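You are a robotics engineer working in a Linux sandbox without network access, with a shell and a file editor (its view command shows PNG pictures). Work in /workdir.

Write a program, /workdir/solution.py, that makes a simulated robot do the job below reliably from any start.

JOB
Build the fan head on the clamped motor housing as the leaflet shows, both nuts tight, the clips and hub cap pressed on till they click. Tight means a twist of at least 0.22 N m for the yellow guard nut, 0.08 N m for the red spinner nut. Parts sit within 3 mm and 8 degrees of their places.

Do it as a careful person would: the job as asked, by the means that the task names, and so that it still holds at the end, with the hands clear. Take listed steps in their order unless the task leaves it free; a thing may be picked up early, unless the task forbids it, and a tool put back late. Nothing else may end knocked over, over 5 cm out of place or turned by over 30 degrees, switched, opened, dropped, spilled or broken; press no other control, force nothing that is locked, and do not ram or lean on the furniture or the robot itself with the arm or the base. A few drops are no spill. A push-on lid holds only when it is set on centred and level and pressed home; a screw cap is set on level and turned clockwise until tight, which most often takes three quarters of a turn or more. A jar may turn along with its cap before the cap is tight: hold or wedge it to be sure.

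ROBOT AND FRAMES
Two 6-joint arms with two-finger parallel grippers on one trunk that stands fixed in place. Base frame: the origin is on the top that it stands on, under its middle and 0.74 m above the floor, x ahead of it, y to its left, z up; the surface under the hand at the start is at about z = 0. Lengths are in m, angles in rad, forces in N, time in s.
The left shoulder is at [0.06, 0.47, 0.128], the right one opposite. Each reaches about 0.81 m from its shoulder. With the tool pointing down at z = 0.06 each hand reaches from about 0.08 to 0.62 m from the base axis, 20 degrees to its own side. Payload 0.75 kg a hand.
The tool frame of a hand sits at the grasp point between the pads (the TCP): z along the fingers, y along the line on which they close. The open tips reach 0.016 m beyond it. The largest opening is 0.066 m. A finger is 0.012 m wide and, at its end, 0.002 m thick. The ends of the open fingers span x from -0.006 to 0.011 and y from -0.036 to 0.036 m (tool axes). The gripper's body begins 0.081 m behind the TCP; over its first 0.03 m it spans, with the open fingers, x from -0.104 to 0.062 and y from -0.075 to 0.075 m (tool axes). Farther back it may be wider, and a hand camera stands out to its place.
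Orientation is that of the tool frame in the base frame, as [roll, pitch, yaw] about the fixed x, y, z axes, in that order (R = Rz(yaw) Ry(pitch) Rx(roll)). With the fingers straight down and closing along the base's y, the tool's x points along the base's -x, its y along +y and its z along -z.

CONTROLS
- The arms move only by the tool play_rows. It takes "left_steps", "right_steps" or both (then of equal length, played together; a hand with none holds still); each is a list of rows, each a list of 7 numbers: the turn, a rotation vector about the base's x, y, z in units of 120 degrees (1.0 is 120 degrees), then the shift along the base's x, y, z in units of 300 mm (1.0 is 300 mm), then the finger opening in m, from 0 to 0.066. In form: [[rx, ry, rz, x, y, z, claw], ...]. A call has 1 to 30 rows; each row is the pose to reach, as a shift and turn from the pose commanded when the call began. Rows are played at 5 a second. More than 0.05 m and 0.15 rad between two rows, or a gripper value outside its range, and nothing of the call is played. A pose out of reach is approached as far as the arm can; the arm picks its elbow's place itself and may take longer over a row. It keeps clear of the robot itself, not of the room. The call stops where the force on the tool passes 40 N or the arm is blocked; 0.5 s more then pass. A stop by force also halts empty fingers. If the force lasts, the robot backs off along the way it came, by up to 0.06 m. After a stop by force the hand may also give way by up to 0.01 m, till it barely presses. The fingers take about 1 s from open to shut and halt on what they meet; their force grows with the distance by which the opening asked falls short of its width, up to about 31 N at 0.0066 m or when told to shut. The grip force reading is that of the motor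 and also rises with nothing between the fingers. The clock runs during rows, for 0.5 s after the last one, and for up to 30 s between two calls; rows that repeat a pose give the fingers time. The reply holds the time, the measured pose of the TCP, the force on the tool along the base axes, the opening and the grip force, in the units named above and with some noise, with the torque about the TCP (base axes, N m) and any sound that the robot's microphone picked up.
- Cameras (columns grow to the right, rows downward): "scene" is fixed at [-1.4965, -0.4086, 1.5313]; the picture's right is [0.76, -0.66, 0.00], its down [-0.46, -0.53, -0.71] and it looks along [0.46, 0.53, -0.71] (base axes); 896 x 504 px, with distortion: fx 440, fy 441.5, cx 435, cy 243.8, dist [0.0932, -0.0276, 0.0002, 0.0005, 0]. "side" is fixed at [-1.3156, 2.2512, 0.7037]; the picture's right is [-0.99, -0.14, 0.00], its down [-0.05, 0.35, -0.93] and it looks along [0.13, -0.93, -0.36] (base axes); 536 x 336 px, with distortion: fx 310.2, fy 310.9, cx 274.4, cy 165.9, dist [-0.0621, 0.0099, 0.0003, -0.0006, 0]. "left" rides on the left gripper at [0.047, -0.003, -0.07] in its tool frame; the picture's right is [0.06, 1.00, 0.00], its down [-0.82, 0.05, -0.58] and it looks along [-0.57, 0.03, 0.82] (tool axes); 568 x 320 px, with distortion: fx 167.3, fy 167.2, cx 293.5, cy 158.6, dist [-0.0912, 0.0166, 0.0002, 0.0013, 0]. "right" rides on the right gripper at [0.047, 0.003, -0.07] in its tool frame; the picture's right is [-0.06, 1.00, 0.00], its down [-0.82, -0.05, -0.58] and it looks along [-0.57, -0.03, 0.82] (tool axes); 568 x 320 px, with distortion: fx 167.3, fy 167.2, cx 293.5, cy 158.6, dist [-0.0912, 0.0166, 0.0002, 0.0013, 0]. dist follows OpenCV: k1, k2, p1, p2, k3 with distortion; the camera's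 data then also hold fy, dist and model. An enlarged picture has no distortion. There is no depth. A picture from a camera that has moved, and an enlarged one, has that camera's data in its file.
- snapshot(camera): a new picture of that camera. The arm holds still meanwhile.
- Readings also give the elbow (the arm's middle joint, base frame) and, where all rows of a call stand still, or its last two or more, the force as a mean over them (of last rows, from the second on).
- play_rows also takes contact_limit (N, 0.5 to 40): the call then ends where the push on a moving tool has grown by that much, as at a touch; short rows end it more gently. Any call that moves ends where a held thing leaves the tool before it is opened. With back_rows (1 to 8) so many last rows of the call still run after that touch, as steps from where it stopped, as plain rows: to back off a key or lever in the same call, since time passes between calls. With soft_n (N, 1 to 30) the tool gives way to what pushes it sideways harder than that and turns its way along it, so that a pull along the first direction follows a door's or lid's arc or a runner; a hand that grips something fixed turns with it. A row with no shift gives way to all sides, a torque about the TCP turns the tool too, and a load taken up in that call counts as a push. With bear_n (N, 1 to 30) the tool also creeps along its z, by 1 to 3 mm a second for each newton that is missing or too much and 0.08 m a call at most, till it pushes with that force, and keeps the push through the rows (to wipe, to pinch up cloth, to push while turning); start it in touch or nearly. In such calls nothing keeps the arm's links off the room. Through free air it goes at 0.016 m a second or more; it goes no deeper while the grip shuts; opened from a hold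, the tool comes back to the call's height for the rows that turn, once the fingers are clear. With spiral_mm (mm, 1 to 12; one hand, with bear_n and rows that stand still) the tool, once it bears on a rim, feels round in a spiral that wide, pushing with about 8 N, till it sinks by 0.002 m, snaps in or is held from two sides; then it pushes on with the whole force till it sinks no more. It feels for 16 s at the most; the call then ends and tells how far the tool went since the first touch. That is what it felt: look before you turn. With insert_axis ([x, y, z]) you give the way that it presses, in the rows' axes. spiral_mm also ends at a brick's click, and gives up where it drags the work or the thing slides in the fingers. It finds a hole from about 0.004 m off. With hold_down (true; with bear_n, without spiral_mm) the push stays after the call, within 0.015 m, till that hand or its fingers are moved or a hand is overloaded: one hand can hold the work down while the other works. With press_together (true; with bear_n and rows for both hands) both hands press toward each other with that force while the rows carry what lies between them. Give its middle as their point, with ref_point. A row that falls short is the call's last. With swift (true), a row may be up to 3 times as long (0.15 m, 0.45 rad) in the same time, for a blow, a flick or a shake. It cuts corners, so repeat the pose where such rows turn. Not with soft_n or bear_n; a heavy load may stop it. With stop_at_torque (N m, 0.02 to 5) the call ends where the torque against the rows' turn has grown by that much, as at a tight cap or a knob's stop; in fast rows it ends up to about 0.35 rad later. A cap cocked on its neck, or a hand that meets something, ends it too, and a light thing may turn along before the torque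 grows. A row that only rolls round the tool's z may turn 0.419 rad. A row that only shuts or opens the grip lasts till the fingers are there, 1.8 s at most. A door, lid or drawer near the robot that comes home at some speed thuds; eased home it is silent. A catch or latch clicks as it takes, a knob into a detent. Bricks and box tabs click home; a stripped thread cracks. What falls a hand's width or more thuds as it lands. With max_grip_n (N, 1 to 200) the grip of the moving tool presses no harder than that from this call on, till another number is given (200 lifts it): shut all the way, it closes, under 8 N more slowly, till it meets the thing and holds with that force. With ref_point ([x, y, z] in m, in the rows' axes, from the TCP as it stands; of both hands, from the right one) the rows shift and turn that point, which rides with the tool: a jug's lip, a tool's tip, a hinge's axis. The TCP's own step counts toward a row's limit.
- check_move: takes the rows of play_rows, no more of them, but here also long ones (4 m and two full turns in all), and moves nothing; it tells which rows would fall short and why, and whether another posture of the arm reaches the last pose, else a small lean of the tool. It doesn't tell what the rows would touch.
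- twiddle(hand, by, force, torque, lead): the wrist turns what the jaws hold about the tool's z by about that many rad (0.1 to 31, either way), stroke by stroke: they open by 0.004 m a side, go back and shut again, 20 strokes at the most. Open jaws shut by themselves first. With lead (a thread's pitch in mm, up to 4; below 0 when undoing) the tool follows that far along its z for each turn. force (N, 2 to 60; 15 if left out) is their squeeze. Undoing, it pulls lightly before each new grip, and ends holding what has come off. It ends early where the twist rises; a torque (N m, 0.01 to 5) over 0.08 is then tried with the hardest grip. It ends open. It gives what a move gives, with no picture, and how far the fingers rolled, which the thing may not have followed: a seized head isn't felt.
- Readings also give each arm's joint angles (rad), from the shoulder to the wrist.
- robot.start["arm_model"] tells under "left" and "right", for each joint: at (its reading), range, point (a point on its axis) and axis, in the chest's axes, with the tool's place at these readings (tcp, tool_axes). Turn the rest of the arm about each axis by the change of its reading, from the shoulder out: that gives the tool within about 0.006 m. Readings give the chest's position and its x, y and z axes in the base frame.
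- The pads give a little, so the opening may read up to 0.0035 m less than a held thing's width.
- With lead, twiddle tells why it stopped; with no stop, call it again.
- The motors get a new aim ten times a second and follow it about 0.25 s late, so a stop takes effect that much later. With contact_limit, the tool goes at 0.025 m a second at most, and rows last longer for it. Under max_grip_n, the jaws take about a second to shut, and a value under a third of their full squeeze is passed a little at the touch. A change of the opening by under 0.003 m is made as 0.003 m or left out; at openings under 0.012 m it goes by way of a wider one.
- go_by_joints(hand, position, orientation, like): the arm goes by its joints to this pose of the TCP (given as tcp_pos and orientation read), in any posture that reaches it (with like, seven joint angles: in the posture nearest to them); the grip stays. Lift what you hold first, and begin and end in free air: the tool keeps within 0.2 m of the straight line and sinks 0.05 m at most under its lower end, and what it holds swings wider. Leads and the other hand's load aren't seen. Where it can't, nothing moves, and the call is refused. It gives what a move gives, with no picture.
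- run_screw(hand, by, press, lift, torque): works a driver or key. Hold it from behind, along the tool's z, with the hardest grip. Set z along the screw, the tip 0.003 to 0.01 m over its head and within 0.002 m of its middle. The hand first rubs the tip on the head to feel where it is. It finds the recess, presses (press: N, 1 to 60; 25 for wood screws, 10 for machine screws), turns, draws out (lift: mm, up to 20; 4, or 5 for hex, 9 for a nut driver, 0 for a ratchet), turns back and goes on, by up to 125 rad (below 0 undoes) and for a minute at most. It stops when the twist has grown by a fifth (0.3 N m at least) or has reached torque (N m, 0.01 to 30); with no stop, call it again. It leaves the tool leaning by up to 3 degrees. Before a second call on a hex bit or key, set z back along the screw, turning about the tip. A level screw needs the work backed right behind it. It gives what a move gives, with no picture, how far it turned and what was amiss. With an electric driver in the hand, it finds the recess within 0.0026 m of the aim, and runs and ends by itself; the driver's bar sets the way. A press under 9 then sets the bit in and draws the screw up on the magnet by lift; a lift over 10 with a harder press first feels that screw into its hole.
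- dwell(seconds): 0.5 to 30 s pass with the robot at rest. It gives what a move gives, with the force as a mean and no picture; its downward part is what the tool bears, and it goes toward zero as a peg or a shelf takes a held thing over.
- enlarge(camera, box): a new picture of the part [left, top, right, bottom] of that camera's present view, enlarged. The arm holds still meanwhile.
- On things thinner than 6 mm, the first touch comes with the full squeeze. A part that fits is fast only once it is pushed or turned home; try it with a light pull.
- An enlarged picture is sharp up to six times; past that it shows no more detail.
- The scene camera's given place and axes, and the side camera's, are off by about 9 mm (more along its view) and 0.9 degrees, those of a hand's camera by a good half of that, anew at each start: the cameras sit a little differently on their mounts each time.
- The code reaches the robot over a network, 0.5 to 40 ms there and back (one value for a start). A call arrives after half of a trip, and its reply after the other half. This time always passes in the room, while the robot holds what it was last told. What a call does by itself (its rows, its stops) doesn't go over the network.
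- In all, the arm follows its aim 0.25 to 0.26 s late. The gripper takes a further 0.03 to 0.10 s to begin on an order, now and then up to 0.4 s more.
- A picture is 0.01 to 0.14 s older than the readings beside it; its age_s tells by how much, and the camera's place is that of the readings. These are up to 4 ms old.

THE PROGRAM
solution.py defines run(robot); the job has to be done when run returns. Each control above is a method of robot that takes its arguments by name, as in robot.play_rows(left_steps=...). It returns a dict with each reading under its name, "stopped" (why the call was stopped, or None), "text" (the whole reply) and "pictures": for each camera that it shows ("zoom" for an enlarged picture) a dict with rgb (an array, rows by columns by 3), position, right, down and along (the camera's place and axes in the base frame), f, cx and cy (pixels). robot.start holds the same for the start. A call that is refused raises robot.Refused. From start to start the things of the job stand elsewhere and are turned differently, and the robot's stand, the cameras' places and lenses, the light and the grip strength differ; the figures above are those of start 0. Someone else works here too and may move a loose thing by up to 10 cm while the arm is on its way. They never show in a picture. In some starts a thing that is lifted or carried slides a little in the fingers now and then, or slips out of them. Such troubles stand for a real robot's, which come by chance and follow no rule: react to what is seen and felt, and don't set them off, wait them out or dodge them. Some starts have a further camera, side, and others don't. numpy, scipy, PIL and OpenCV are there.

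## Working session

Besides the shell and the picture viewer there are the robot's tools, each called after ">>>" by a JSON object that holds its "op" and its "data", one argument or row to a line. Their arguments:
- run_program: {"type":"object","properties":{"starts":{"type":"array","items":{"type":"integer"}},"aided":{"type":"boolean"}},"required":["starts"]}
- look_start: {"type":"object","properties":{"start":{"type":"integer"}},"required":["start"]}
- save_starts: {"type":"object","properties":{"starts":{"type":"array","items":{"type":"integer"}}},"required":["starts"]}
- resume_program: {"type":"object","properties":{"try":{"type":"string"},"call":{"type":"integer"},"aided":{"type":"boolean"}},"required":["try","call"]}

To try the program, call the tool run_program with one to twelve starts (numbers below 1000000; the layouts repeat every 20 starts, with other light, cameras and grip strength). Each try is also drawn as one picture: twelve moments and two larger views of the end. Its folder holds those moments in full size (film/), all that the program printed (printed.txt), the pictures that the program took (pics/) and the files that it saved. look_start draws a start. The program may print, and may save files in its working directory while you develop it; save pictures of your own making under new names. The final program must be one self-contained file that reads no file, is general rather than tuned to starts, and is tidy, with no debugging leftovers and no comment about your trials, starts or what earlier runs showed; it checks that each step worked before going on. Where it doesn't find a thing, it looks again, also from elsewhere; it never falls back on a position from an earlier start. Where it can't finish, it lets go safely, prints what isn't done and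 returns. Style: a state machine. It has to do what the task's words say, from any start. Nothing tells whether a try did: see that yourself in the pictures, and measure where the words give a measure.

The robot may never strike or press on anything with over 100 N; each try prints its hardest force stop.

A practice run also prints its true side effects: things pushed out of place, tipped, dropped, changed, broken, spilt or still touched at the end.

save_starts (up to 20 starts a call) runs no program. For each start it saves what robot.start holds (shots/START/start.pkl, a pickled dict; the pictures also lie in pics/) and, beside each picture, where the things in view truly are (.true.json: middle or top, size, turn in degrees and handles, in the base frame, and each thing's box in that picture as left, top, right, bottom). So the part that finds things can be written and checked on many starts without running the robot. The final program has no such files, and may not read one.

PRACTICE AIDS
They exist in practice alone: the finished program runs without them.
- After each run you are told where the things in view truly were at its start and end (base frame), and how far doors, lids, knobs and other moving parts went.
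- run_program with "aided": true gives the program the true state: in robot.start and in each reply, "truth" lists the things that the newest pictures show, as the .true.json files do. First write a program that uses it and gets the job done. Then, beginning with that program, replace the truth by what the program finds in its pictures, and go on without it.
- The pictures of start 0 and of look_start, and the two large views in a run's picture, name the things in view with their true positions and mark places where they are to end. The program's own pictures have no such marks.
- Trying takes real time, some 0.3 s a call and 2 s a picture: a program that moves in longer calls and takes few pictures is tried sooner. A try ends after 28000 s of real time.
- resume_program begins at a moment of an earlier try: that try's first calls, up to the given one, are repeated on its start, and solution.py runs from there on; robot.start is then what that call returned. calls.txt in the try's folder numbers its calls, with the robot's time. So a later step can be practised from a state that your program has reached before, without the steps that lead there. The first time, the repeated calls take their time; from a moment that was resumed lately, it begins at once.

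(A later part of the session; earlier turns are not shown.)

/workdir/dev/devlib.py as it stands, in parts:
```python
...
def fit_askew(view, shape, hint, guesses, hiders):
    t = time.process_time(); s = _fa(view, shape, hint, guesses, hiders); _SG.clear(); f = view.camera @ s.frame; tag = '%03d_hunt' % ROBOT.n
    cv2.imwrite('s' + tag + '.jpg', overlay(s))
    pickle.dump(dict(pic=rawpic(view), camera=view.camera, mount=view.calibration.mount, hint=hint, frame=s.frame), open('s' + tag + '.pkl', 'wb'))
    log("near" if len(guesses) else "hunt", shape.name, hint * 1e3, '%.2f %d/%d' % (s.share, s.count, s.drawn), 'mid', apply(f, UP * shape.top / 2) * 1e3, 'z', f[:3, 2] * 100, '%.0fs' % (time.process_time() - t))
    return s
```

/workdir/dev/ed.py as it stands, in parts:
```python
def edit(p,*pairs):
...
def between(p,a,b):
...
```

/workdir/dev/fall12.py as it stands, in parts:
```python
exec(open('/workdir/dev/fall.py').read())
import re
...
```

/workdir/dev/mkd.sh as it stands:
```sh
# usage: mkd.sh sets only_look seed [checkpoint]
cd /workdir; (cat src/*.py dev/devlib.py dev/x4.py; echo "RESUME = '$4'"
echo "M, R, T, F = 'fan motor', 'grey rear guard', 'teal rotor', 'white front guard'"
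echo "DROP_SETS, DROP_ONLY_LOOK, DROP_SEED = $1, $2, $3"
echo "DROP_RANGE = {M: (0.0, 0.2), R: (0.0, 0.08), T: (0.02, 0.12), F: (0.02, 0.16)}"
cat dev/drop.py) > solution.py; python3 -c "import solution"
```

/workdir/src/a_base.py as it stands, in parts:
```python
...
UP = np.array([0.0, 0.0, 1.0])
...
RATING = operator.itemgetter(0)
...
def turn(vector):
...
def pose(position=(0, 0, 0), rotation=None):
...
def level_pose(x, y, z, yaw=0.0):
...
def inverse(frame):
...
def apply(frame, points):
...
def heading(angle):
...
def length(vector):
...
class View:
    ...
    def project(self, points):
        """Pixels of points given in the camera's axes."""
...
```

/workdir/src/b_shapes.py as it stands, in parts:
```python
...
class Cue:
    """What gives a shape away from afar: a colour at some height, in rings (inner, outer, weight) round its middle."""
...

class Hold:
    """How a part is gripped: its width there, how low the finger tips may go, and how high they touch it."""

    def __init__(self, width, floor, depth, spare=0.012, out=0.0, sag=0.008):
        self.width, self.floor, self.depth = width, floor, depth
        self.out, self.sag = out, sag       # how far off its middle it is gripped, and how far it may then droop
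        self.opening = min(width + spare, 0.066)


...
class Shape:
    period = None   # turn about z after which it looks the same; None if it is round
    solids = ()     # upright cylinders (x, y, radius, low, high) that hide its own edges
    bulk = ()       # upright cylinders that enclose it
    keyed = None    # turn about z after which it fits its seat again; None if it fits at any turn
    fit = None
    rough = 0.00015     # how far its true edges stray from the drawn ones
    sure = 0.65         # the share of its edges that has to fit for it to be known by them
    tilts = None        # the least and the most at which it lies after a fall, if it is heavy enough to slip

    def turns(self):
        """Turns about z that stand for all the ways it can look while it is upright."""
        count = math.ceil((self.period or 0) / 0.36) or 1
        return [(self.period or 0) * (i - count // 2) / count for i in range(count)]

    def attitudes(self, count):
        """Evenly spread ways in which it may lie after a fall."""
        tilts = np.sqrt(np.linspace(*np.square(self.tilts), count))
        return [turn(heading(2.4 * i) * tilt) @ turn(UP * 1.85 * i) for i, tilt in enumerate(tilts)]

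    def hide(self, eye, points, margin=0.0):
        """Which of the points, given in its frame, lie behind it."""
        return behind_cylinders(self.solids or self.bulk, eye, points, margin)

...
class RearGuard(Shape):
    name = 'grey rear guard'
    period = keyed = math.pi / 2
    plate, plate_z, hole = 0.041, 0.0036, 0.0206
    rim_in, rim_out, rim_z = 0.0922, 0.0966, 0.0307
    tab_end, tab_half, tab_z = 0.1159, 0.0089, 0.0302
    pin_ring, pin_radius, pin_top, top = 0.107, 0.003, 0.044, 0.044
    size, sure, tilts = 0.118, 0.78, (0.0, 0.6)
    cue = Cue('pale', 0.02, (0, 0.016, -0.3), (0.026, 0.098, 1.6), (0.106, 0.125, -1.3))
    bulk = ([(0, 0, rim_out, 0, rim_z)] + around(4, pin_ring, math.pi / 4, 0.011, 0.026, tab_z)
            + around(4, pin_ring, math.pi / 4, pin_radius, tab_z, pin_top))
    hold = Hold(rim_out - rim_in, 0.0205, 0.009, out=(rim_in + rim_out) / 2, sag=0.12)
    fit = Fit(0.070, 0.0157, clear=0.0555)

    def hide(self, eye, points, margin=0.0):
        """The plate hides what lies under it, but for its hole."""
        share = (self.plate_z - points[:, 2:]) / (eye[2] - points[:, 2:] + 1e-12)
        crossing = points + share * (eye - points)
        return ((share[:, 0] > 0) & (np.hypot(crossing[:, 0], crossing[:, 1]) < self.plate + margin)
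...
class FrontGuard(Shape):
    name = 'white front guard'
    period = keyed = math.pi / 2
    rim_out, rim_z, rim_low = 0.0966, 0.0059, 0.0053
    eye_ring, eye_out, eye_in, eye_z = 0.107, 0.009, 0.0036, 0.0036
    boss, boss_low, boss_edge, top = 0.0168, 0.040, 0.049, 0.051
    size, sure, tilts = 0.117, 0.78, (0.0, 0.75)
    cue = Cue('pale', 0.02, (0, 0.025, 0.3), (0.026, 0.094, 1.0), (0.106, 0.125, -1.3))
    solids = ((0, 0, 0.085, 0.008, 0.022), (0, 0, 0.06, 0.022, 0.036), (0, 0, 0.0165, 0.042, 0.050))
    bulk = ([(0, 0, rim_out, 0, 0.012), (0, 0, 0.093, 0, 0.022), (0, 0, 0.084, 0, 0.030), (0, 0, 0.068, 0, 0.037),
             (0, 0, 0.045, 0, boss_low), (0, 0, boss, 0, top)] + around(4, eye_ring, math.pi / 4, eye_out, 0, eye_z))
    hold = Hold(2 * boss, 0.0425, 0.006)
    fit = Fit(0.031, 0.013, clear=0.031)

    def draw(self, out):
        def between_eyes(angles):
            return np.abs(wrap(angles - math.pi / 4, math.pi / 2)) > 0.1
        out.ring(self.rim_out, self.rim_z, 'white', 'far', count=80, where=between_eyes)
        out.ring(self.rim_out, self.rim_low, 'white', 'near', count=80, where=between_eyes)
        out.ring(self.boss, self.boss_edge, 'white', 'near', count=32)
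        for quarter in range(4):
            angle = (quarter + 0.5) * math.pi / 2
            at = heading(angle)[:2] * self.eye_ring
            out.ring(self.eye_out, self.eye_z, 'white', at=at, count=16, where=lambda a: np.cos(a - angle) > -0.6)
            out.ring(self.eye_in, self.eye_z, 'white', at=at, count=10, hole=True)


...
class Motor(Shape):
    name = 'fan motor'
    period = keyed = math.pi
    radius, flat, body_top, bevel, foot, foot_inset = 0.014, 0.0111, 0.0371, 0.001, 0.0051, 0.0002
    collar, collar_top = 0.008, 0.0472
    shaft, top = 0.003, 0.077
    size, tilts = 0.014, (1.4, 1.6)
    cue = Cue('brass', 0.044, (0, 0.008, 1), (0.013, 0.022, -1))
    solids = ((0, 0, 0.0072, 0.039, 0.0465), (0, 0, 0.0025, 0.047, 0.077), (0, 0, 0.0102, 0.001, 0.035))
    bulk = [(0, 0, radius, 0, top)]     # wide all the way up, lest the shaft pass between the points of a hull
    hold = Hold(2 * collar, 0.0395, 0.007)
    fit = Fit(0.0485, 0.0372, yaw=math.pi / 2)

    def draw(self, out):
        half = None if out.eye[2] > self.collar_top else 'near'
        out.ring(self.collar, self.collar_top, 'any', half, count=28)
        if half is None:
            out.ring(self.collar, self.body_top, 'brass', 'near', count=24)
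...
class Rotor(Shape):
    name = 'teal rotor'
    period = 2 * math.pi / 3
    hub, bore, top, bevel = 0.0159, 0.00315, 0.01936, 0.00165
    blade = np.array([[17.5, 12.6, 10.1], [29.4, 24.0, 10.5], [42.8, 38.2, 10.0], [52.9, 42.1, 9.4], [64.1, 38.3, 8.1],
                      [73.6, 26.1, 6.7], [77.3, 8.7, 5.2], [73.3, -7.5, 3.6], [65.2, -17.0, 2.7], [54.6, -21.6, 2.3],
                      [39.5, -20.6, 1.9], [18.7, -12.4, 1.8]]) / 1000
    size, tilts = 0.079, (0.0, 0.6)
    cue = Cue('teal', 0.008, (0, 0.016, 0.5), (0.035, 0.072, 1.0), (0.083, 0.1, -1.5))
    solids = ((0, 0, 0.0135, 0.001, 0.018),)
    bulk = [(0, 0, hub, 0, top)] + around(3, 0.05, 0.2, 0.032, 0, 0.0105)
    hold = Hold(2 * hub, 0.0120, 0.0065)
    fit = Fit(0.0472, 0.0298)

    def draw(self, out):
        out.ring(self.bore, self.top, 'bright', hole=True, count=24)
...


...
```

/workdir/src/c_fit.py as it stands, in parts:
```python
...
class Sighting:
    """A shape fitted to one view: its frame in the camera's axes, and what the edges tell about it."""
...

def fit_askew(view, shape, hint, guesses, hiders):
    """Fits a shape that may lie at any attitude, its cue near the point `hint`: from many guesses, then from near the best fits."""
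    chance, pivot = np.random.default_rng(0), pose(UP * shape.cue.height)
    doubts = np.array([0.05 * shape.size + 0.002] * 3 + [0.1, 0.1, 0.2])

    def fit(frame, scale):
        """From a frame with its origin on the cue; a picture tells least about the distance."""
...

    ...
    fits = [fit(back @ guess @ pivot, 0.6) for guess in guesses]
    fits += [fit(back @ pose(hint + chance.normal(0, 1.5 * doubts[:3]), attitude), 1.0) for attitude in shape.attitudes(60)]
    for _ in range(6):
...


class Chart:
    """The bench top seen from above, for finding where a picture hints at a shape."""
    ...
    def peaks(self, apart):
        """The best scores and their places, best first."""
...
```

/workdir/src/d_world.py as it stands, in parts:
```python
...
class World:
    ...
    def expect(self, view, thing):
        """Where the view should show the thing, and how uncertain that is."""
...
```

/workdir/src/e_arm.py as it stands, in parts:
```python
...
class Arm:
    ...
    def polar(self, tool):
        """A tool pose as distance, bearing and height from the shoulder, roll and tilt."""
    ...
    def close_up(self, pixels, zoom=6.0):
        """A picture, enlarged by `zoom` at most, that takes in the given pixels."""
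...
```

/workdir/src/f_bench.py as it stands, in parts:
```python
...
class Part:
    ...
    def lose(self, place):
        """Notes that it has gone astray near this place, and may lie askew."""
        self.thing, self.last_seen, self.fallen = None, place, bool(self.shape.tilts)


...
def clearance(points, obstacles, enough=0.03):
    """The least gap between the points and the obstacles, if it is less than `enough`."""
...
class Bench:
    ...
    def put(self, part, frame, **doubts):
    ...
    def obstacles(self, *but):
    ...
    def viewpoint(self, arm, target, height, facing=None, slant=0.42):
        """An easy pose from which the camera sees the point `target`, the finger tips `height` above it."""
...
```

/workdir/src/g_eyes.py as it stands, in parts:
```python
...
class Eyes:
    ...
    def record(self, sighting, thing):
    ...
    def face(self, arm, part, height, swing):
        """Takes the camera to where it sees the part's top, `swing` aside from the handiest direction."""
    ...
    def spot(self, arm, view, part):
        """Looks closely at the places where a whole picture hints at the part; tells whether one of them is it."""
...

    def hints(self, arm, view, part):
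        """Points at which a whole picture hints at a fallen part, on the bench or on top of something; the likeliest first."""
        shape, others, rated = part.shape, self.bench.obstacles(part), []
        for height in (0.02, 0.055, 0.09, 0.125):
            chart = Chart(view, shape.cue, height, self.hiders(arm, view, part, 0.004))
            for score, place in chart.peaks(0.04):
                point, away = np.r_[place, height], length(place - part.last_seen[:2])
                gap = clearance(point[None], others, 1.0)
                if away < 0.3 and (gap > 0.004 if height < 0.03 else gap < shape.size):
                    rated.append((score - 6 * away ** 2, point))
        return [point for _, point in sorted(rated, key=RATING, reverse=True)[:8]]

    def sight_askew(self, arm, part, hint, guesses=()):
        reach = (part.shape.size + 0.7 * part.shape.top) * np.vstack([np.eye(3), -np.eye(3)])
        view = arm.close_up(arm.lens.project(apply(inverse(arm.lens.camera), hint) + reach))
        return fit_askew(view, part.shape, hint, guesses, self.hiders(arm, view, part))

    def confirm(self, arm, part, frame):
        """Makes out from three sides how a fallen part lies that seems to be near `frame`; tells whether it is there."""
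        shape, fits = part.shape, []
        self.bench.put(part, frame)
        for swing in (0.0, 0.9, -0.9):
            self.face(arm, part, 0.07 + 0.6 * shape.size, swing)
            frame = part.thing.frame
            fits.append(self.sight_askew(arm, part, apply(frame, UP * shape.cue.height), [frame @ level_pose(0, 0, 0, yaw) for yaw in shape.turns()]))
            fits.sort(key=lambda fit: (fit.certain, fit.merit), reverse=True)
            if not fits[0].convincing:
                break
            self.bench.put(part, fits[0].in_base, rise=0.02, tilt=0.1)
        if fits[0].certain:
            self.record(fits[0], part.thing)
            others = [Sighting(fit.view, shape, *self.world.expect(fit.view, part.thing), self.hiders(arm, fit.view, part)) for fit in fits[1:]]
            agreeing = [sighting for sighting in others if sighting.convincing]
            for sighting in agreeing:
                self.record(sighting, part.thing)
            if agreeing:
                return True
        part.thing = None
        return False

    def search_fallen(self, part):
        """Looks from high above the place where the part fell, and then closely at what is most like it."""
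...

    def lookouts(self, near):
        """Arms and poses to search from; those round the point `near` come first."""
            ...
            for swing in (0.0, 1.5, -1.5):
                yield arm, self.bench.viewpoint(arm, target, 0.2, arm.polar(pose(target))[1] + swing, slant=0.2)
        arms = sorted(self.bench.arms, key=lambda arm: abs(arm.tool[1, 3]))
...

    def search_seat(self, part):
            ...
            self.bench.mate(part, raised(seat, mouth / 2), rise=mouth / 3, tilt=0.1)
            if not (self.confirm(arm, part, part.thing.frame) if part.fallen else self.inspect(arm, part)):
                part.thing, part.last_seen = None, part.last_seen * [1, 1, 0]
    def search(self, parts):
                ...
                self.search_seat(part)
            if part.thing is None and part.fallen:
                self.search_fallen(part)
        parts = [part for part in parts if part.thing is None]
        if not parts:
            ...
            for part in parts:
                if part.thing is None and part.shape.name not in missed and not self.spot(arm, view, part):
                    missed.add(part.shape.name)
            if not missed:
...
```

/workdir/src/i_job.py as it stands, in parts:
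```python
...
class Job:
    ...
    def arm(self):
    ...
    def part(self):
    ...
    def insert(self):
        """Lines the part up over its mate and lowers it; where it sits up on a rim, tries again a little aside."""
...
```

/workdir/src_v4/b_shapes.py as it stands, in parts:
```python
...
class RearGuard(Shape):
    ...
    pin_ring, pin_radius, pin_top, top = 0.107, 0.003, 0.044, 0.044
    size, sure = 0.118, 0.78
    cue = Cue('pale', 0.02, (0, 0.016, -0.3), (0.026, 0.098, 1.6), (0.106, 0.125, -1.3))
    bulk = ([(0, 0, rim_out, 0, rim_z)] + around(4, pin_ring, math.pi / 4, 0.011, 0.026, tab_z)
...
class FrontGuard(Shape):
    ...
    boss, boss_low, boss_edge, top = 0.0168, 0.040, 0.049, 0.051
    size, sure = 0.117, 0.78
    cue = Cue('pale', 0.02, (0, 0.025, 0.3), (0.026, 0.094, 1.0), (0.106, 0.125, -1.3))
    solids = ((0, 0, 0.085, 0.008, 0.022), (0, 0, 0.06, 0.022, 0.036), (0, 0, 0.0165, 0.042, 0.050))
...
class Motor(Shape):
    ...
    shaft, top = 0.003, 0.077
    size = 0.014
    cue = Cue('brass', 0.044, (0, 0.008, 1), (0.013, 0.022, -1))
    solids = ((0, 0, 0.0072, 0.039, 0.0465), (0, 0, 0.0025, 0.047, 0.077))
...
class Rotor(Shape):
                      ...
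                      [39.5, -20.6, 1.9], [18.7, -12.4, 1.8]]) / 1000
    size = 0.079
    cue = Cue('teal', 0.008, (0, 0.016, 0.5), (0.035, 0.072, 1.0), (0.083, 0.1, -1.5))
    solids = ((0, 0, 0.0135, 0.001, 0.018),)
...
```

```bash
cd /workdir; cat > /tmp/e.py <<'E'
import sys; sys.path.insert(0,'/workdir/dev')
from ed import *
edit('b_shapes.py',
("class Hold:\n",'''class Fall:
    """A way in which a part may lie after a fall: its cue then, and between which angles it is tilted."""

    def __init__(self, cue, least, most):
        self.cue = cue
        tilts = np.sqrt(np.linspace(least ** 2, most ** 2, 60))
        self.attitudes = [turn(heading(2.4 * i) * tilt) @ turn(UP * 1.85 * i) for i, tilt in enumerate(tilts)]


class Hold:
'''),
("    tilts = None        # the least and the most at which it lies after a fall, if it is heavy enough to slip\n","    falls = ()          # for what is heavy enough to slip out of a grip; the upright way first\n"),
(between('b_shapes.py','    def attitudes(','    def hide(self, eye, points, margin=0.0):\n        """Which of'),''),
("    size, sure, tilts = 0.118, 0.78, (0.0, 0.6)\n","    size, sure = 0.118, 0.78\n"),
("    size, sure, tilts = 0.117, 0.78, (0.0, 0.75)\n","    size, sure = 0.117, 0.78\n"),
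("    size, tilts = 0.014, (1.4, 1.6)\n","    size = 0.014\n"),
("    size, tilts = 0.079, (0.0, 0.6)\n","    size = 0.079\n"),
("(0.026, 0.098, 1.6), (0.106, 0.125, -1.3))\n","(0.026, 0.098, 1.6), (0.106, 0.125, -1.3))\n    falls = [Fall(cue, 0.0, 0.6)]\n"),
("(0.026, 0.094, 1.0), (0.106, 0.125, -1.3))\n","(0.026, 0.094, 1.0), (0.106, 0.125, -1.3))\n    falls = [Fall(cue, 0.0, 0.75)]\n"),
("(0, 0.008, 1), (0.013, 0.022, -1))\n","(0, 0.008, 1), (0.013, 0.022, -1))\n    falls = [Fall(cue, 0.0, 0.6), Fall(Cue('pale', 0.017, (0, 0.013, 1), (0.026, 0.036, -1)), 1.3, 1.6)]\n"),
("(0.083, 0.1, -1.5))\n","(0.083, 0.1, -1.5))\n    falls = [Fall(cue, 0.0, 0.6)]\n"),
)
edit('f_bench.py',("bool(self.shape.tilts)","bool(self.shape.falls)"))
edit('c_fit.py',
("def fit_askew(view, shape, hint, guesses, hiders):","def fit_askew(view, shape, fall, hint, guesses, hiders):"),
("Fits a shape that may lie at any attitude, its cue near the point `hint`:","Fits a fallen shape whose cue is near the point `hint`:"),
("pose(UP * shape.cue.height)","pose(UP * fall.cue.height)"),
("for attitude in shape.attitudes(60)]","for attitude in fall.attitudes]"))
edit('g_eyes.py',
(between('g_eyes.py','    def hints(','    def lookouts('),'''    def hints(self, arm, view, part):
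        """The likeliest ways and points at which a whole picture hints at a fallen part, on the bench or on something."""
        others, hiders, rated = self.bench.obstacles(part), self.hiders(arm, view, part, 0.004), []
        for fall, rise in itertools.product(part.shape.falls, (0.0, 0.03, 0.065, 0.1)):
            for score, place in Chart(view, fall.cue, fall.cue.height + rise, hiders).peaks(0.04):
                gap = clearance(np.array([[*place, rise + 0.008]]), others, 1.0)
                if gap < part.shape.size if rise else gap > 0.005:
                    likelihood = score - 4 * length(place - part.last_seen[:2]) ** 2 - 0.03 * rise / part.shape.size
                    rated.append((likelihood, fall, np.r_[place, fall.cue.height + rise]))
        return [hint for _, *hint in sorted(rated, key=RATING, reverse=True)[:5]]

    def sight_askew(self, arm, part, fall, hint, guesses=()):
        reach = (part.shape.size + 0.7 * part.shape.top) * np.vstack([np.eye(3), -np.eye(3)])
        view = arm.close_up(arm.lens.project(apply(inverse(arm.lens.camera), hint) + reach))
        return fit_askew(view, part.shape, fall, hint, guesses, self.hiders(arm, view, part))

    def hunt(self, arm, view, part):
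        """Like `spot`, for a part that has fallen and may lie askew."""
        fits = []
        for fall, hint in self.hints(arm, view, part):
            fits.append((self.sight_askew(arm, part, fall, hint), fall))
            if fits[-1][0].certain:
                break
        best, fall = max(fits, key=lambda fit: fit[0].merit, default=(None, None))
        return best is not None and best.share > 0.45 and self.confirm(arm, part, fall, best.in_base)

    def confirm(self, arm, part, fall, frame):
        """Makes out from three sides how a fallen part lies that seems to be near `frame`; tells whether it is there."""
        shape, fits = part.shape, []
        self.bench.put(part, frame)
        for swing in (0.0, 0.9, -0.9):
            self.face(arm, part, 0.07 + 0.6 * shape.size, swing)
            frames = [part.thing.frame @ level_pose(0, 0, 0, yaw) for yaw in shape.turns()]
            fits.append(self.sight_askew(arm, part, fall, apply(part.thing.frame, UP * fall.cue.height), frames))
            fits.sort(key=lambda fit: (fit.certain, fit.merit), reverse=True)
            if not fits[0].convincing:
                break
            self.bench.put(part, fits[0].in_base, rise=0.02, tilt=0.1)
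        if fits[0].certain:
            self.record(fits[0], part.thing)
            checks = [Sighting(fit.view, shape, *self.world.expect(fit.view, part.thing), self.hiders(arm, fit.view, part)) for fit in fits[1:]]
            agreeing = [check for check in checks if check.convincing]
            for check in agreeing:
                self.record(check, part.thing)
            if agreeing:
                return True
        part.thing = None
        return False

'''),
("self.bench.viewpoint(arm, target, 0.2, arm.polar(pose(target))[1] + swing, slant=0.2)","self.bench.viewpoint(arm, target, 0.26, arm.polar(pose(target))[1] + swing, slant=0.28)"),
("self.confirm(arm, part, part.thing.frame) if","self.confirm(arm, part, part.shape.falls[0], part.thing.frame) if"),
("""            if part.thing is None and part.fallen:
                self.search_fallen(part)
""",""),
("""                if part.thing is None and part.shape.name not in missed and not self.spot(arm, view, part):
""","""                seek = self.hunt if part.fallen else self.spot
                if part.thing is None and part.shape.name not in missed and not seek(arm, view, part):
"""))
E
python3 /tmp/e.py; sed -i 's/^def fit_askew(view, shape, hint, guesses, hiders):/def fit_askew(view, shape, fall, hint, guesses, hiders):/; s/_fa(view, shape, hint, guesses, hiders)/_fa(view, shape, fall, hint, guesses, hiders)/' dev/devlib.py; sed -n '/def lookouts/,/def calibrate/p' src/g_eyes.py; sh dev/mkd.sh "[[M,R,T,F]]" False 1
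```

```text
    def lookouts(self, near):
        """Arms and poses to search from; those round the point `near` come first."""
        if near is not None:
            target = near * [1, 1, 0]
            arm = self.bench.nearest_arm(target)
            for swing in (0.0, 1.5, -1.5):
                yield arm, self.bench.viewpoint(arm, target, 0.26, arm.polar(pose(target))[1] + swing, slant=0.28)
        arms = sorted(self.bench.arms, key=lambda arm: abs(arm.tool[1, 3]))
        for lookouts in self.rounds:
            for arm in arms:
                side = np.sign(arm.chain.shoulder[1])
                for x, y, facing, lean in lookouts:
                    yield arm, arm.eased(tool_pose((x, side * y, self.LOOKOUT_HEIGHT), side * facing, lean))
            arms.reverse()

    def search_seat(self, part):
        """Looks whether a part that was lost near its seat has stayed there."""
        seat, mouth = part.seat, part.shape.fit.mouth
        if length((part.last_seen - seat[:3, 3])[:2]) < 0.03 and part.last_seen[2] > 0.04:
            arm = min(self.bench.arms, key=lambda arm: length(arm.tool[:3, 3] - seat[:3, 3]))
            self.bench.mate(part, raised(seat, mouth / 2), rise=mouth / 3, tilt=0.1)
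            if not (self.confirm(arm, part, part.shape.falls[0], part.thing.frame) if part.fallen else self.inspect(arm, part)):
                part.thing, part.last_seen = None, part.last_seen * [1, 1, 0]

    def search(self, parts):
        """Looks from one place after another till all these parts are found."""
        for part in parts:
            if part.thing is None and part.last_seen is not None and part.base and part.base.thing:
                self.search_seat(part)
        parts = [part for part in parts if part.thing is None]
        if not parts:
            return
        for arm, tool in self.lookouts(parts[0].last_seen):
            self.bench.make_way(arm)
            self.bench.travel(arm, tool, opening=arm.OPEN)
            view, missed = arm.picture(), set()
            for part in parts:
                seek = self.hunt if part.fallen else self.spot
                if part.thing is None and part.shape.name not in missed and not seek(arm, view, part):
                    missed.add(part.shape.name)
            if not missed:
                return
        for part in parts:
            if part.thing is None and part.last_seen is not None:
                part.lose(part.last_seen)
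        raise Trouble('not found: ' + ', '.join(sorted(missed)))

    def calibrate(self, arm, housing, guards):
```

```bash
cd /workdir && ls && wc -l src/*.py && cat dev/mk.sh dev/mkd.sh dev/s.sh && ls runs | tail -5
```

```text
dev
pics
runs
shots
solution.py
src
src_v1
src_v2
src_v3
src_v4
start0
   196 src/a_base.py
   494 src/b_shapes.py
   211 src/c_fit.py
   142 src/d_world.py
   289 src/e_arm.py
   168 src/f_bench.py
   246 src/g_eyes.py
   206 src/h_plan.py
   321 src/i_job.py
  2273 total
# usage: mk.sh [checkpoint-path]
cd /workdir; (cat src/*.py dev/devlib.py dev/x4.py; echo "RESUME = '$1'") > solution.py; python3 -c "import solution"
# usage: mkd.sh sets only_look seed [checkpoint]
cd /workdir; (cat src/*.py dev/devlib.py dev/x4.py; echo "RESUME = '$4'"
echo "M, R, T, F = 'fan motor', 'grey rear guard', 'teal rotor', 'white front guard'"
echo "DROP_SETS, DROP_ONLY_LOOK, DROP_SEED = $1, $2, $3"
echo "DROP_RANGE = {M: (0.0, 0.2), R: (0.0, 0.08), T: (0.02, 0.12), F: (0.02, 0.16)}"
cat dev/drop.py) > solution.py; python3 -c "import solution"
python3 /workdir/dev/sum.py $1 | sed -E 's/[0-9]+:[a-z]{3,4}[LR][=>](x[0-9]+)? //g; s/verify blue guard clip is not home/cnh/g; s/stopped in row [0-9]+ \((left|right) hand\): the //g; s/ cpu.*//; s/_start/ /' | cut -c1-420
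050_start43
051_start22
051_start28
051_start42
051_start43
```

```bash
cd /workdir && cat src/i_job.py
```

```text
# ---------------------------------------------------------------- the job

class Job:
    """The state machine: each state is a method that does one step, checks it and returns the next state."""
    ATTEMPTS = 8        # troubles and detours allowed for one part
    STROKE = 2.6        # the wrist rolls from minus this to plus this

    def __init__(self, robot):
        self.leaflet, self.housing = Part(Leaflet()), Part(Housing())
        motor, self.rear = Part(Motor(), 1, self.housing), Part(RearGuard(), 2, self.housing)
        rotor, self.front = Part(Rotor(), 4, motor), Part(FrontGuard(), 6, self.rear)
        self.pins = [Part(Pin(), 2, self.rear, (quarter + 0.5) * math.pi / 2) for quarter in range(4)]
        self.parts = [motor, self.rear, Part(GuardNut(), 3, self.housing), rotor, Part(SpinnerNut(), 5, rotor), self.front,
                      *(Part(Clip(), 7, pin) for pin in self.pins), Part(HubCap(), 8, self.front)]
        self.landmarks = [self.housing, self.rear, rotor, self.front]
        self.robot, self.bench = robot, Bench(robot, [self.leaflet, self.housing, *self.parts])
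        self.eyes, self.planner = Eyes(self.bench), Planner(self.bench)
        self.move, self.turned = None, np.eye(4)
        self.surveyed, self.attempts = False, 0

    def run(self):
        state = self.survey
        while state:
            try:
                state = state()
            except (Trouble, self.robot.Refused, np.linalg.LinAlgError) as trouble:
                print(f'{state.__name__}: {trouble}')
                self.attempts += 3 if state in (self.survey, self.choose) else 1
                state = self.recover if self.attempts < 2 * self.ATTEMPTS else self.finish

    # ------------------------------------------------------------ what the states share

    @property
    def arm(self):
        return self.move.arm

    @property
    def part(self):
        return self.move.part

    @property
    def target(self):
        return (self.part.seat if self.move.station.seat else self.move.station.frame) @ self.turned

    @property
    def height(self):
        """How far the held part is above its target."""
        return (self.arm.tool @ self.arm.held.in_tool)[2, 3] - self.target[2, 3]

    def aim(self, height):
        """The pose of the tool that holds the part at this height above its target."""
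        return raised(self.target, height) @ inverse(self.arm.held.in_tool)

    def check_hold(self, *changes):
        if not self.arm.held.fills(self.arm.width):
            raise Trouble(f'the {self.part.shape.name} is not in the fingers')
        self.eyes.regard(self.arm, *(changes or (Eyes.STAYED, Eyes.SLID)))

    def take_bearings(self):
        """Measures the newest large thing of the fan, or the pin that a clip is to go on, from where the hand is."""
        base = self.part.base
        return self.eyes.look(self.arm, base if base in self.pins else [part for part in self.landmarks if part.mounted][-1])

    def find_pin(self):
        """Measures the pin afresh, as the guards can turn a little, with the held clip out of the line of sight."""
        arm, pin = self.arm, self.part.base
        self.bench.mate(pin, self.rear.seat @ pin.place, rise=0.0006, tilt=0.005)
        pin.mounted = True
        for ahead in (0.018, 0.03):
            arm.glide(arm.eased(pose(-heading(yaw_of(arm.tool)) * ahead) @ self.aim(0.02 + ahead)))
            if self.take_bearings():
                return arm.glide(arm.eased(self.aim(0.03)))
        raise Trouble('the pin for the clip is not to be seen')

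    def blame(self, trouble):
        """Notes how the tool stood, so that the next plan takes another way."""
        self.part.mishaps.append(self.arm.tool)
        return Trouble(trouble)

    # ------------------------------------------------------------ finding and choosing

    def survey(self):
        """Finds the large things and calibrates both arms on them."""
        for arm in self.bench.arms:
            self.eyes.look_at_fingers(arm)
        self.eyes.search([self.leaflet, self.housing, self.front, self.rear])
        for arm in sorted(self.bench.arms, key=lambda arm: abs(arm.tool[1, 3])):
            if not self.eyes.calibrate(arm, self.housing, [self.front, self.rear]):
                raise Trouble(f'the {arm.side} camera did not see the housing and a guard well')
        self.surveyed, self.attempts = True, 0
        return self.choose

    def choose(self):
        left = [part for part in self.parts if not part.mounted]
        if not left or self.attempts >= self.ATTEMPTS:
            return self.finish
        self.eyes.search(sorted(left, key=lambda part: -part.shape.size))
        due = self.planner.allot([part for part in left if part.step == left[0].step])
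        small = [part for part in left if part not in (self.rear, self.front)]
        move = (due is self.rear and self.planner.clear_up(small)) or self.planner.plan(due)
        if move.part is None:
            self.bench.forget(due)
            raise Trouble(f'no hand can take the {due.shape.name} to its seat')
        self.move, self.turned = move, np.eye(4)
        return self.measure if due is self.front and move.station.seat and not due.fallen else self.approach

    def measure(self):
        """Finds anew how the rear guard is turned on its key, as its pins are to meet the eyes of the front guard."""
        self.bench.make_way(self.arm)
        self.bench.mate(self.rear, self.housing.thing.frame @ self.rear.thing.anchor, rise=0.0006, tilt=0.005)
        if sum(self.eyes.circle(self.arm, self.rear, 0.11, (-1.0, 0.0, 1.0))) < 2:
            raise Trouble('the pins of the rear guard are not to be seen')
        return self.approach

    # ------------------------------------------------------------ picking up

    def approach(self):
        """Comes down to just above the part, and makes sure on the way that it is still there."""
        arm, part, shape = self.arm, self.part, self.part.shape
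        proud = shape.top - shape.hold.floor
        self.bench.make_way(arm)
        self.bench.travel(arm, self.move.short_of_grip(self.move.depth or 0.035 + max(proud, 0.4 * shape.size)), shape.hold.opening)
        if self.eyes.find(arm, part):
            arm.glide(self.move.short_of_grip(min(proud, 0.012) + (0.012 if self.move.depth else 0.006)))
            if self.eyes.find(arm, part):
                return self.grasp if self.move.source else self.tamp
        self.bench.forget(part)
        raise Trouble(f'the {shape.name} is not where it was')

    def grasp(self):
        arm, part = self.arm, self.part
        if not arm.settle(part.thing.frame @ self.move.grip, (0, 0, Fingers.tip), 0.0015):
            self.bench.forget(part)
            raise self.blame(f'the fingers did not get down to the {part.shape.name}')
        arm.set_fingers(0.0)
        lodged = part.lodged
        arm.held, arm.heard, part.fastened = Held(part, arm), '', False
        self.bench.forget(part)
        self.check_hold(Eyes.GRIPPED, Eyes.KNOCKED)
        if lodged and self.move.station.seat and (part.shape.fit.thread or part.shape.fit.snaps):
            return self.fasten
        return self.lift

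    def lift(self):
        """Lifts the part, sideways out from under the fan if need be."""
        arm, hold = self.arm, self.part.shape.hold
        hull, obstacles = self.bench.hull(arm), self.move.source.obstacles
        if self.move.depth:
            arm.glide(arm.eased(withdrawn(arm.tool, self.move.depth)))
        away = (arm.tool[:3, 3] - self.housing.thing.position) * [1, 1, 0]
        outs = [pose(away / length(away) * shift) @ raised(arm.tool, 0.012) for shift in (0, 0.02, 0.04, 0.06)]
        out = max(outs, key=lambda tool: min(0.01, headroom(apply(tool, hull), obstacles)))
        if out is not outs[0] and arm.tool[2, 3] < self.rear.seat[2, 3]:
            arm.glide(outs[0])
            arm.glide(out)
        arm.glide(arm.eased(raised(arm.tool, 0.02 + 0.45 * hold.out)))
        self.check_hold()
        return self.carry

    # ------------------------------------------------------------ putting in place

    def carry(self):
        arm, station = self.arm, self.move.station
        effort, self.turned = station.best_turn(arm)
        if effort == math.inf:
            self.turned = np.eye(4)
            raise Trouble(f'the {self.part.shape.name} cannot be put in place as it is held')
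        self.bench.travel(arm, arm.eased(self.aim(station.rise + 0.012)))
        self.check_hold()
        return self.insert if station.seat else self.set_down

    def set_down(self):
        self.attempts += 1
        self.arm.glide(self.aim(0.005))
        self.arm.feel_down(self.aim(-0.001))
        return self.release

    def insert(self):
        """Lines the part up over its mate and lowers it; where it sits up on a rim, tries again a little aside."""
        arm, fit = self.arm, self.part.shape.fit
        changes = [Eyes.STAYED, Eyes.SLID]
        for tries, aside in enumerate([np.zeros(3)] * 2 + [heading(angle) * 0.0012 for angle in (0, 3.14, 1.57, 4.71)]):
            if self.part.base in self.pins:
                self.find_pin()
            arm.glide(self.aim(fit.mouth + 0.005))
            self.check_hold(*changes)
            self.take_bearings()
            hover = pose(aside) @ self.aim(max(self.height, fit.mouth + 0.003))
            if length(step_between(hover, arm.tool) * [1, 1, 1, 0.1, 0.1, 0.1]) > 0.0025:
                arm.glide(raised(hover, 0.002), 0.003)
            arm.trim(hover, arm.held.in_tool[:3, 3], 0.0005)
            arm.feel_down(pose(aside) @ self.aim(fit.rest), fit.mouth - fit.rest - 0.003)
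            if self.height < fit.rest + (0.003 + 0.0005 * tries if fit.snaps else 0.002):
                return self.fasten
            changes = [Eyes.STAYED, Eyes.SLID, Eyes.KNOCKED]
        raise self.blame(f'the {self.part.shape.name} does not go on')

    def fasten(self):
        fit = self.part.shape.fit
        self.part.fastened = not (fit.thread or fit.snaps)
        return self.screw if fit.thread else self.press if fit.snaps else self.release

    def press(self):
        """Presses the part home as it is held, as long as it does not slide in the fingers."""
        self.part.fastened = self.arm.press((8, 12, 15, 18, 20, 22, 24), self.aim(-0.002)[2, 3])
        return self.release

    def tamp(self):
        """Presses the part home with the shut finger tips, which bear more than a grip does; more briskly each time."""
        arm, part = self.arm, self.part
        goal = part.thing.frame @ self.move.grip
        arm.heard = ''
        arm.set_fingers(0.0)
        arm.glide(raised(goal, 0.005))
        arm.trim(goal, apply(inverse(self.move.grip), UP * part.shape.top), 0.0005)
        arm.feel_down(raised(goal, -0.002))
        part.fastened |= arm.press(range(12, 37, 4 * min(1 + len(part.mishaps), 3)), goal[2, 3] - 0.008)
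        part.mishaps.append(goal)
        self.bench.mate(part, part.seat)
        arm.glide(arm.eased(raised(arm.tool, 0.016)))
        arm.set_fingers(part.shape.hold.opening)
        return self.verify

    def screw(self):
        """Runs the nut down stroke by stroke, with a new grip for each, and tightens it."""
        arm, shape = self.arm, self.part.shape
        thread, height = shape.fit.thread, min(self.height, shape.fit.rest)
        grip_height = -(inverse(arm.held.in_tool)[2, 3])
        sense = -np.sign(arm.chain.forward(arm.angles)[1][5, 5])
        for _ in range(math.ceil(shape.fit.mouth / thread.pitch * math.pi / self.STROKE) + 2):
            start, level = arm.angles[5], arm.tool[2, 3]
            ran_free = arm.roll(sense * self.STROKE, thread.pitch * abs(sense * self.STROKE - start) / (2 * math.pi), stop_at_torque=thread.snug)
            height = max(0.0, height - thread.pitch * abs(arm.angles[5] - start) / (2 * math.pi))
            if ran_free:
                arm.feel_down(raised(arm.tool, level - arm.tool[2, 3]))     # a nut that has not caught rises with the hand
            else:
                self.part.fastened = self.tighten(sense)
                arm.push(0)
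                if self.part.fastened:
                    break
            arm.set_fingers(shape.hold.opening)
            arm.track([np.r_[arm.angles[:5], angle] for angle in np.linspace(arm.angles[5], -sense * self.STROKE, 40)[1:]])
            goal = tool_pose(self.target[:3, 3] + UP * (height - grip_height), yaw_of(arm.tool) + math.pi)
            arm.settle(goal, (0, 0, Fingers.tip), 0.0008)
            arm.set_fingers(0.0)
            if not arm.held.fills(arm.width):
                raise Trouble(f'the {shape.name} is not in the fingers')
        return self.release

    def tighten(self, sense):
        """Winds the wrist on in small steps; tells whether the twist rose as high as it has to."""
        arm, thread = self.arm, self.part.shape.fit.thread
        twists = [0.0]
        while len(twists) < 16 and np.mean(twists[-2:]) < thread.aim and abs(arm.angles[5]) < self.STROKE + 0.15:
            twists.append(arm.wind(sense * 0.02))
        return max(np.convolve(twists, [0.5, 0.5])) > thread.enough

    def release(self):
        arm, part, shape = self.arm, self.part, self.part.shape
        frame = arm.tool @ arm.held.in_tool
        arm.set_fingers(min(shape.hold.width + 0.008, arm.OPEN))
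        arm.held, part.fallen = None, False
        if self.move.station.seat:
            height = 0.0 if part.fastened else np.clip(frame[2, 3] - self.target[2, 3], 0.002, shape.fit.mouth)
            self.bench.mate(part, level_pose(*self.target[:3, 3] + UP * height, yaw_of(self.target if shape.keyed else frame)))
        else:
            self.bench.put(part, level_pose(*frame[:2, 3], 0.0, yaw_of(frame)), shift=0.002, spin=0.06)
        arm.glide(arm.eased(raised(arm.tool, max(shape.top - shape.hold.floor, 0.3 * shape.size) + 0.012)))
        return self.verify

    def verify(self):
        """Looks whether the part has stayed where it was left, and whether that is its place."""
        arm, part = self.arm, self.part
        if not self.eyes.inspect(arm, part):
            part.lose(part.thing.position)
            raise Trouble(f'the {part.shape.name} is not where it was left')
        if self.move.station.seat:
            if not part.fastened or not part.sits(0.002) or length(part.thing.frame[:2, 2]) > 0.07:
                raise Trouble(f'the {part.shape.name} is not home')
            part.mounted, self.attempts = True, 0
        return self.choose

    # ------------------------------------------------------------ when something is amiss, and at the end

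    def recover(self):
        """Sets down what is still held, to grip it anew, or else takes the open hand up and away."""
        if not self.surveyed:
            self.eyes.start_afresh()
            return self.survey
        if self.move is None:
            return self.choose
        arm = self.arm
        arm.push(0)
        if arm.held and arm.held.fills(arm.width):
            self.move.station = self.planner.stowage(arm)
            return self.carry
        if arm.held:
            self.part.lose((arm.tool @ arm.held.in_tool)[:3, 3])
            arm.held = None
        arm.set_fingers(max(arm.opening, self.part.shape.hold.opening))
        arm.glide(arm.eased(withdrawn(arm.tool, self.move.depth) if self.move.depth else raised(arm.tool, 0.04)))
        self.move = None
        return self.choose

    def finish(self):
        for arm in self.bench.arms:
            try:
                if arm.held:
                    arm.feel_down(raised(arm.tool, -(arm.tool @ arm.held.in_tool)[2, 3]), 0.36)
                    arm.set_fingers(arm.OPEN)
                    arm.held = None
                self.bench.park(arm)
            except (Trouble, self.robot.Refused) as trouble:
                print(trouble)
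        left = [part.shape.name for part in self.parts if not part.mounted]
        print('Not mounted: ' + ', '.join(left) if left else 'The fan head is built.')


def run(robot):
    Job(robot).run()
```

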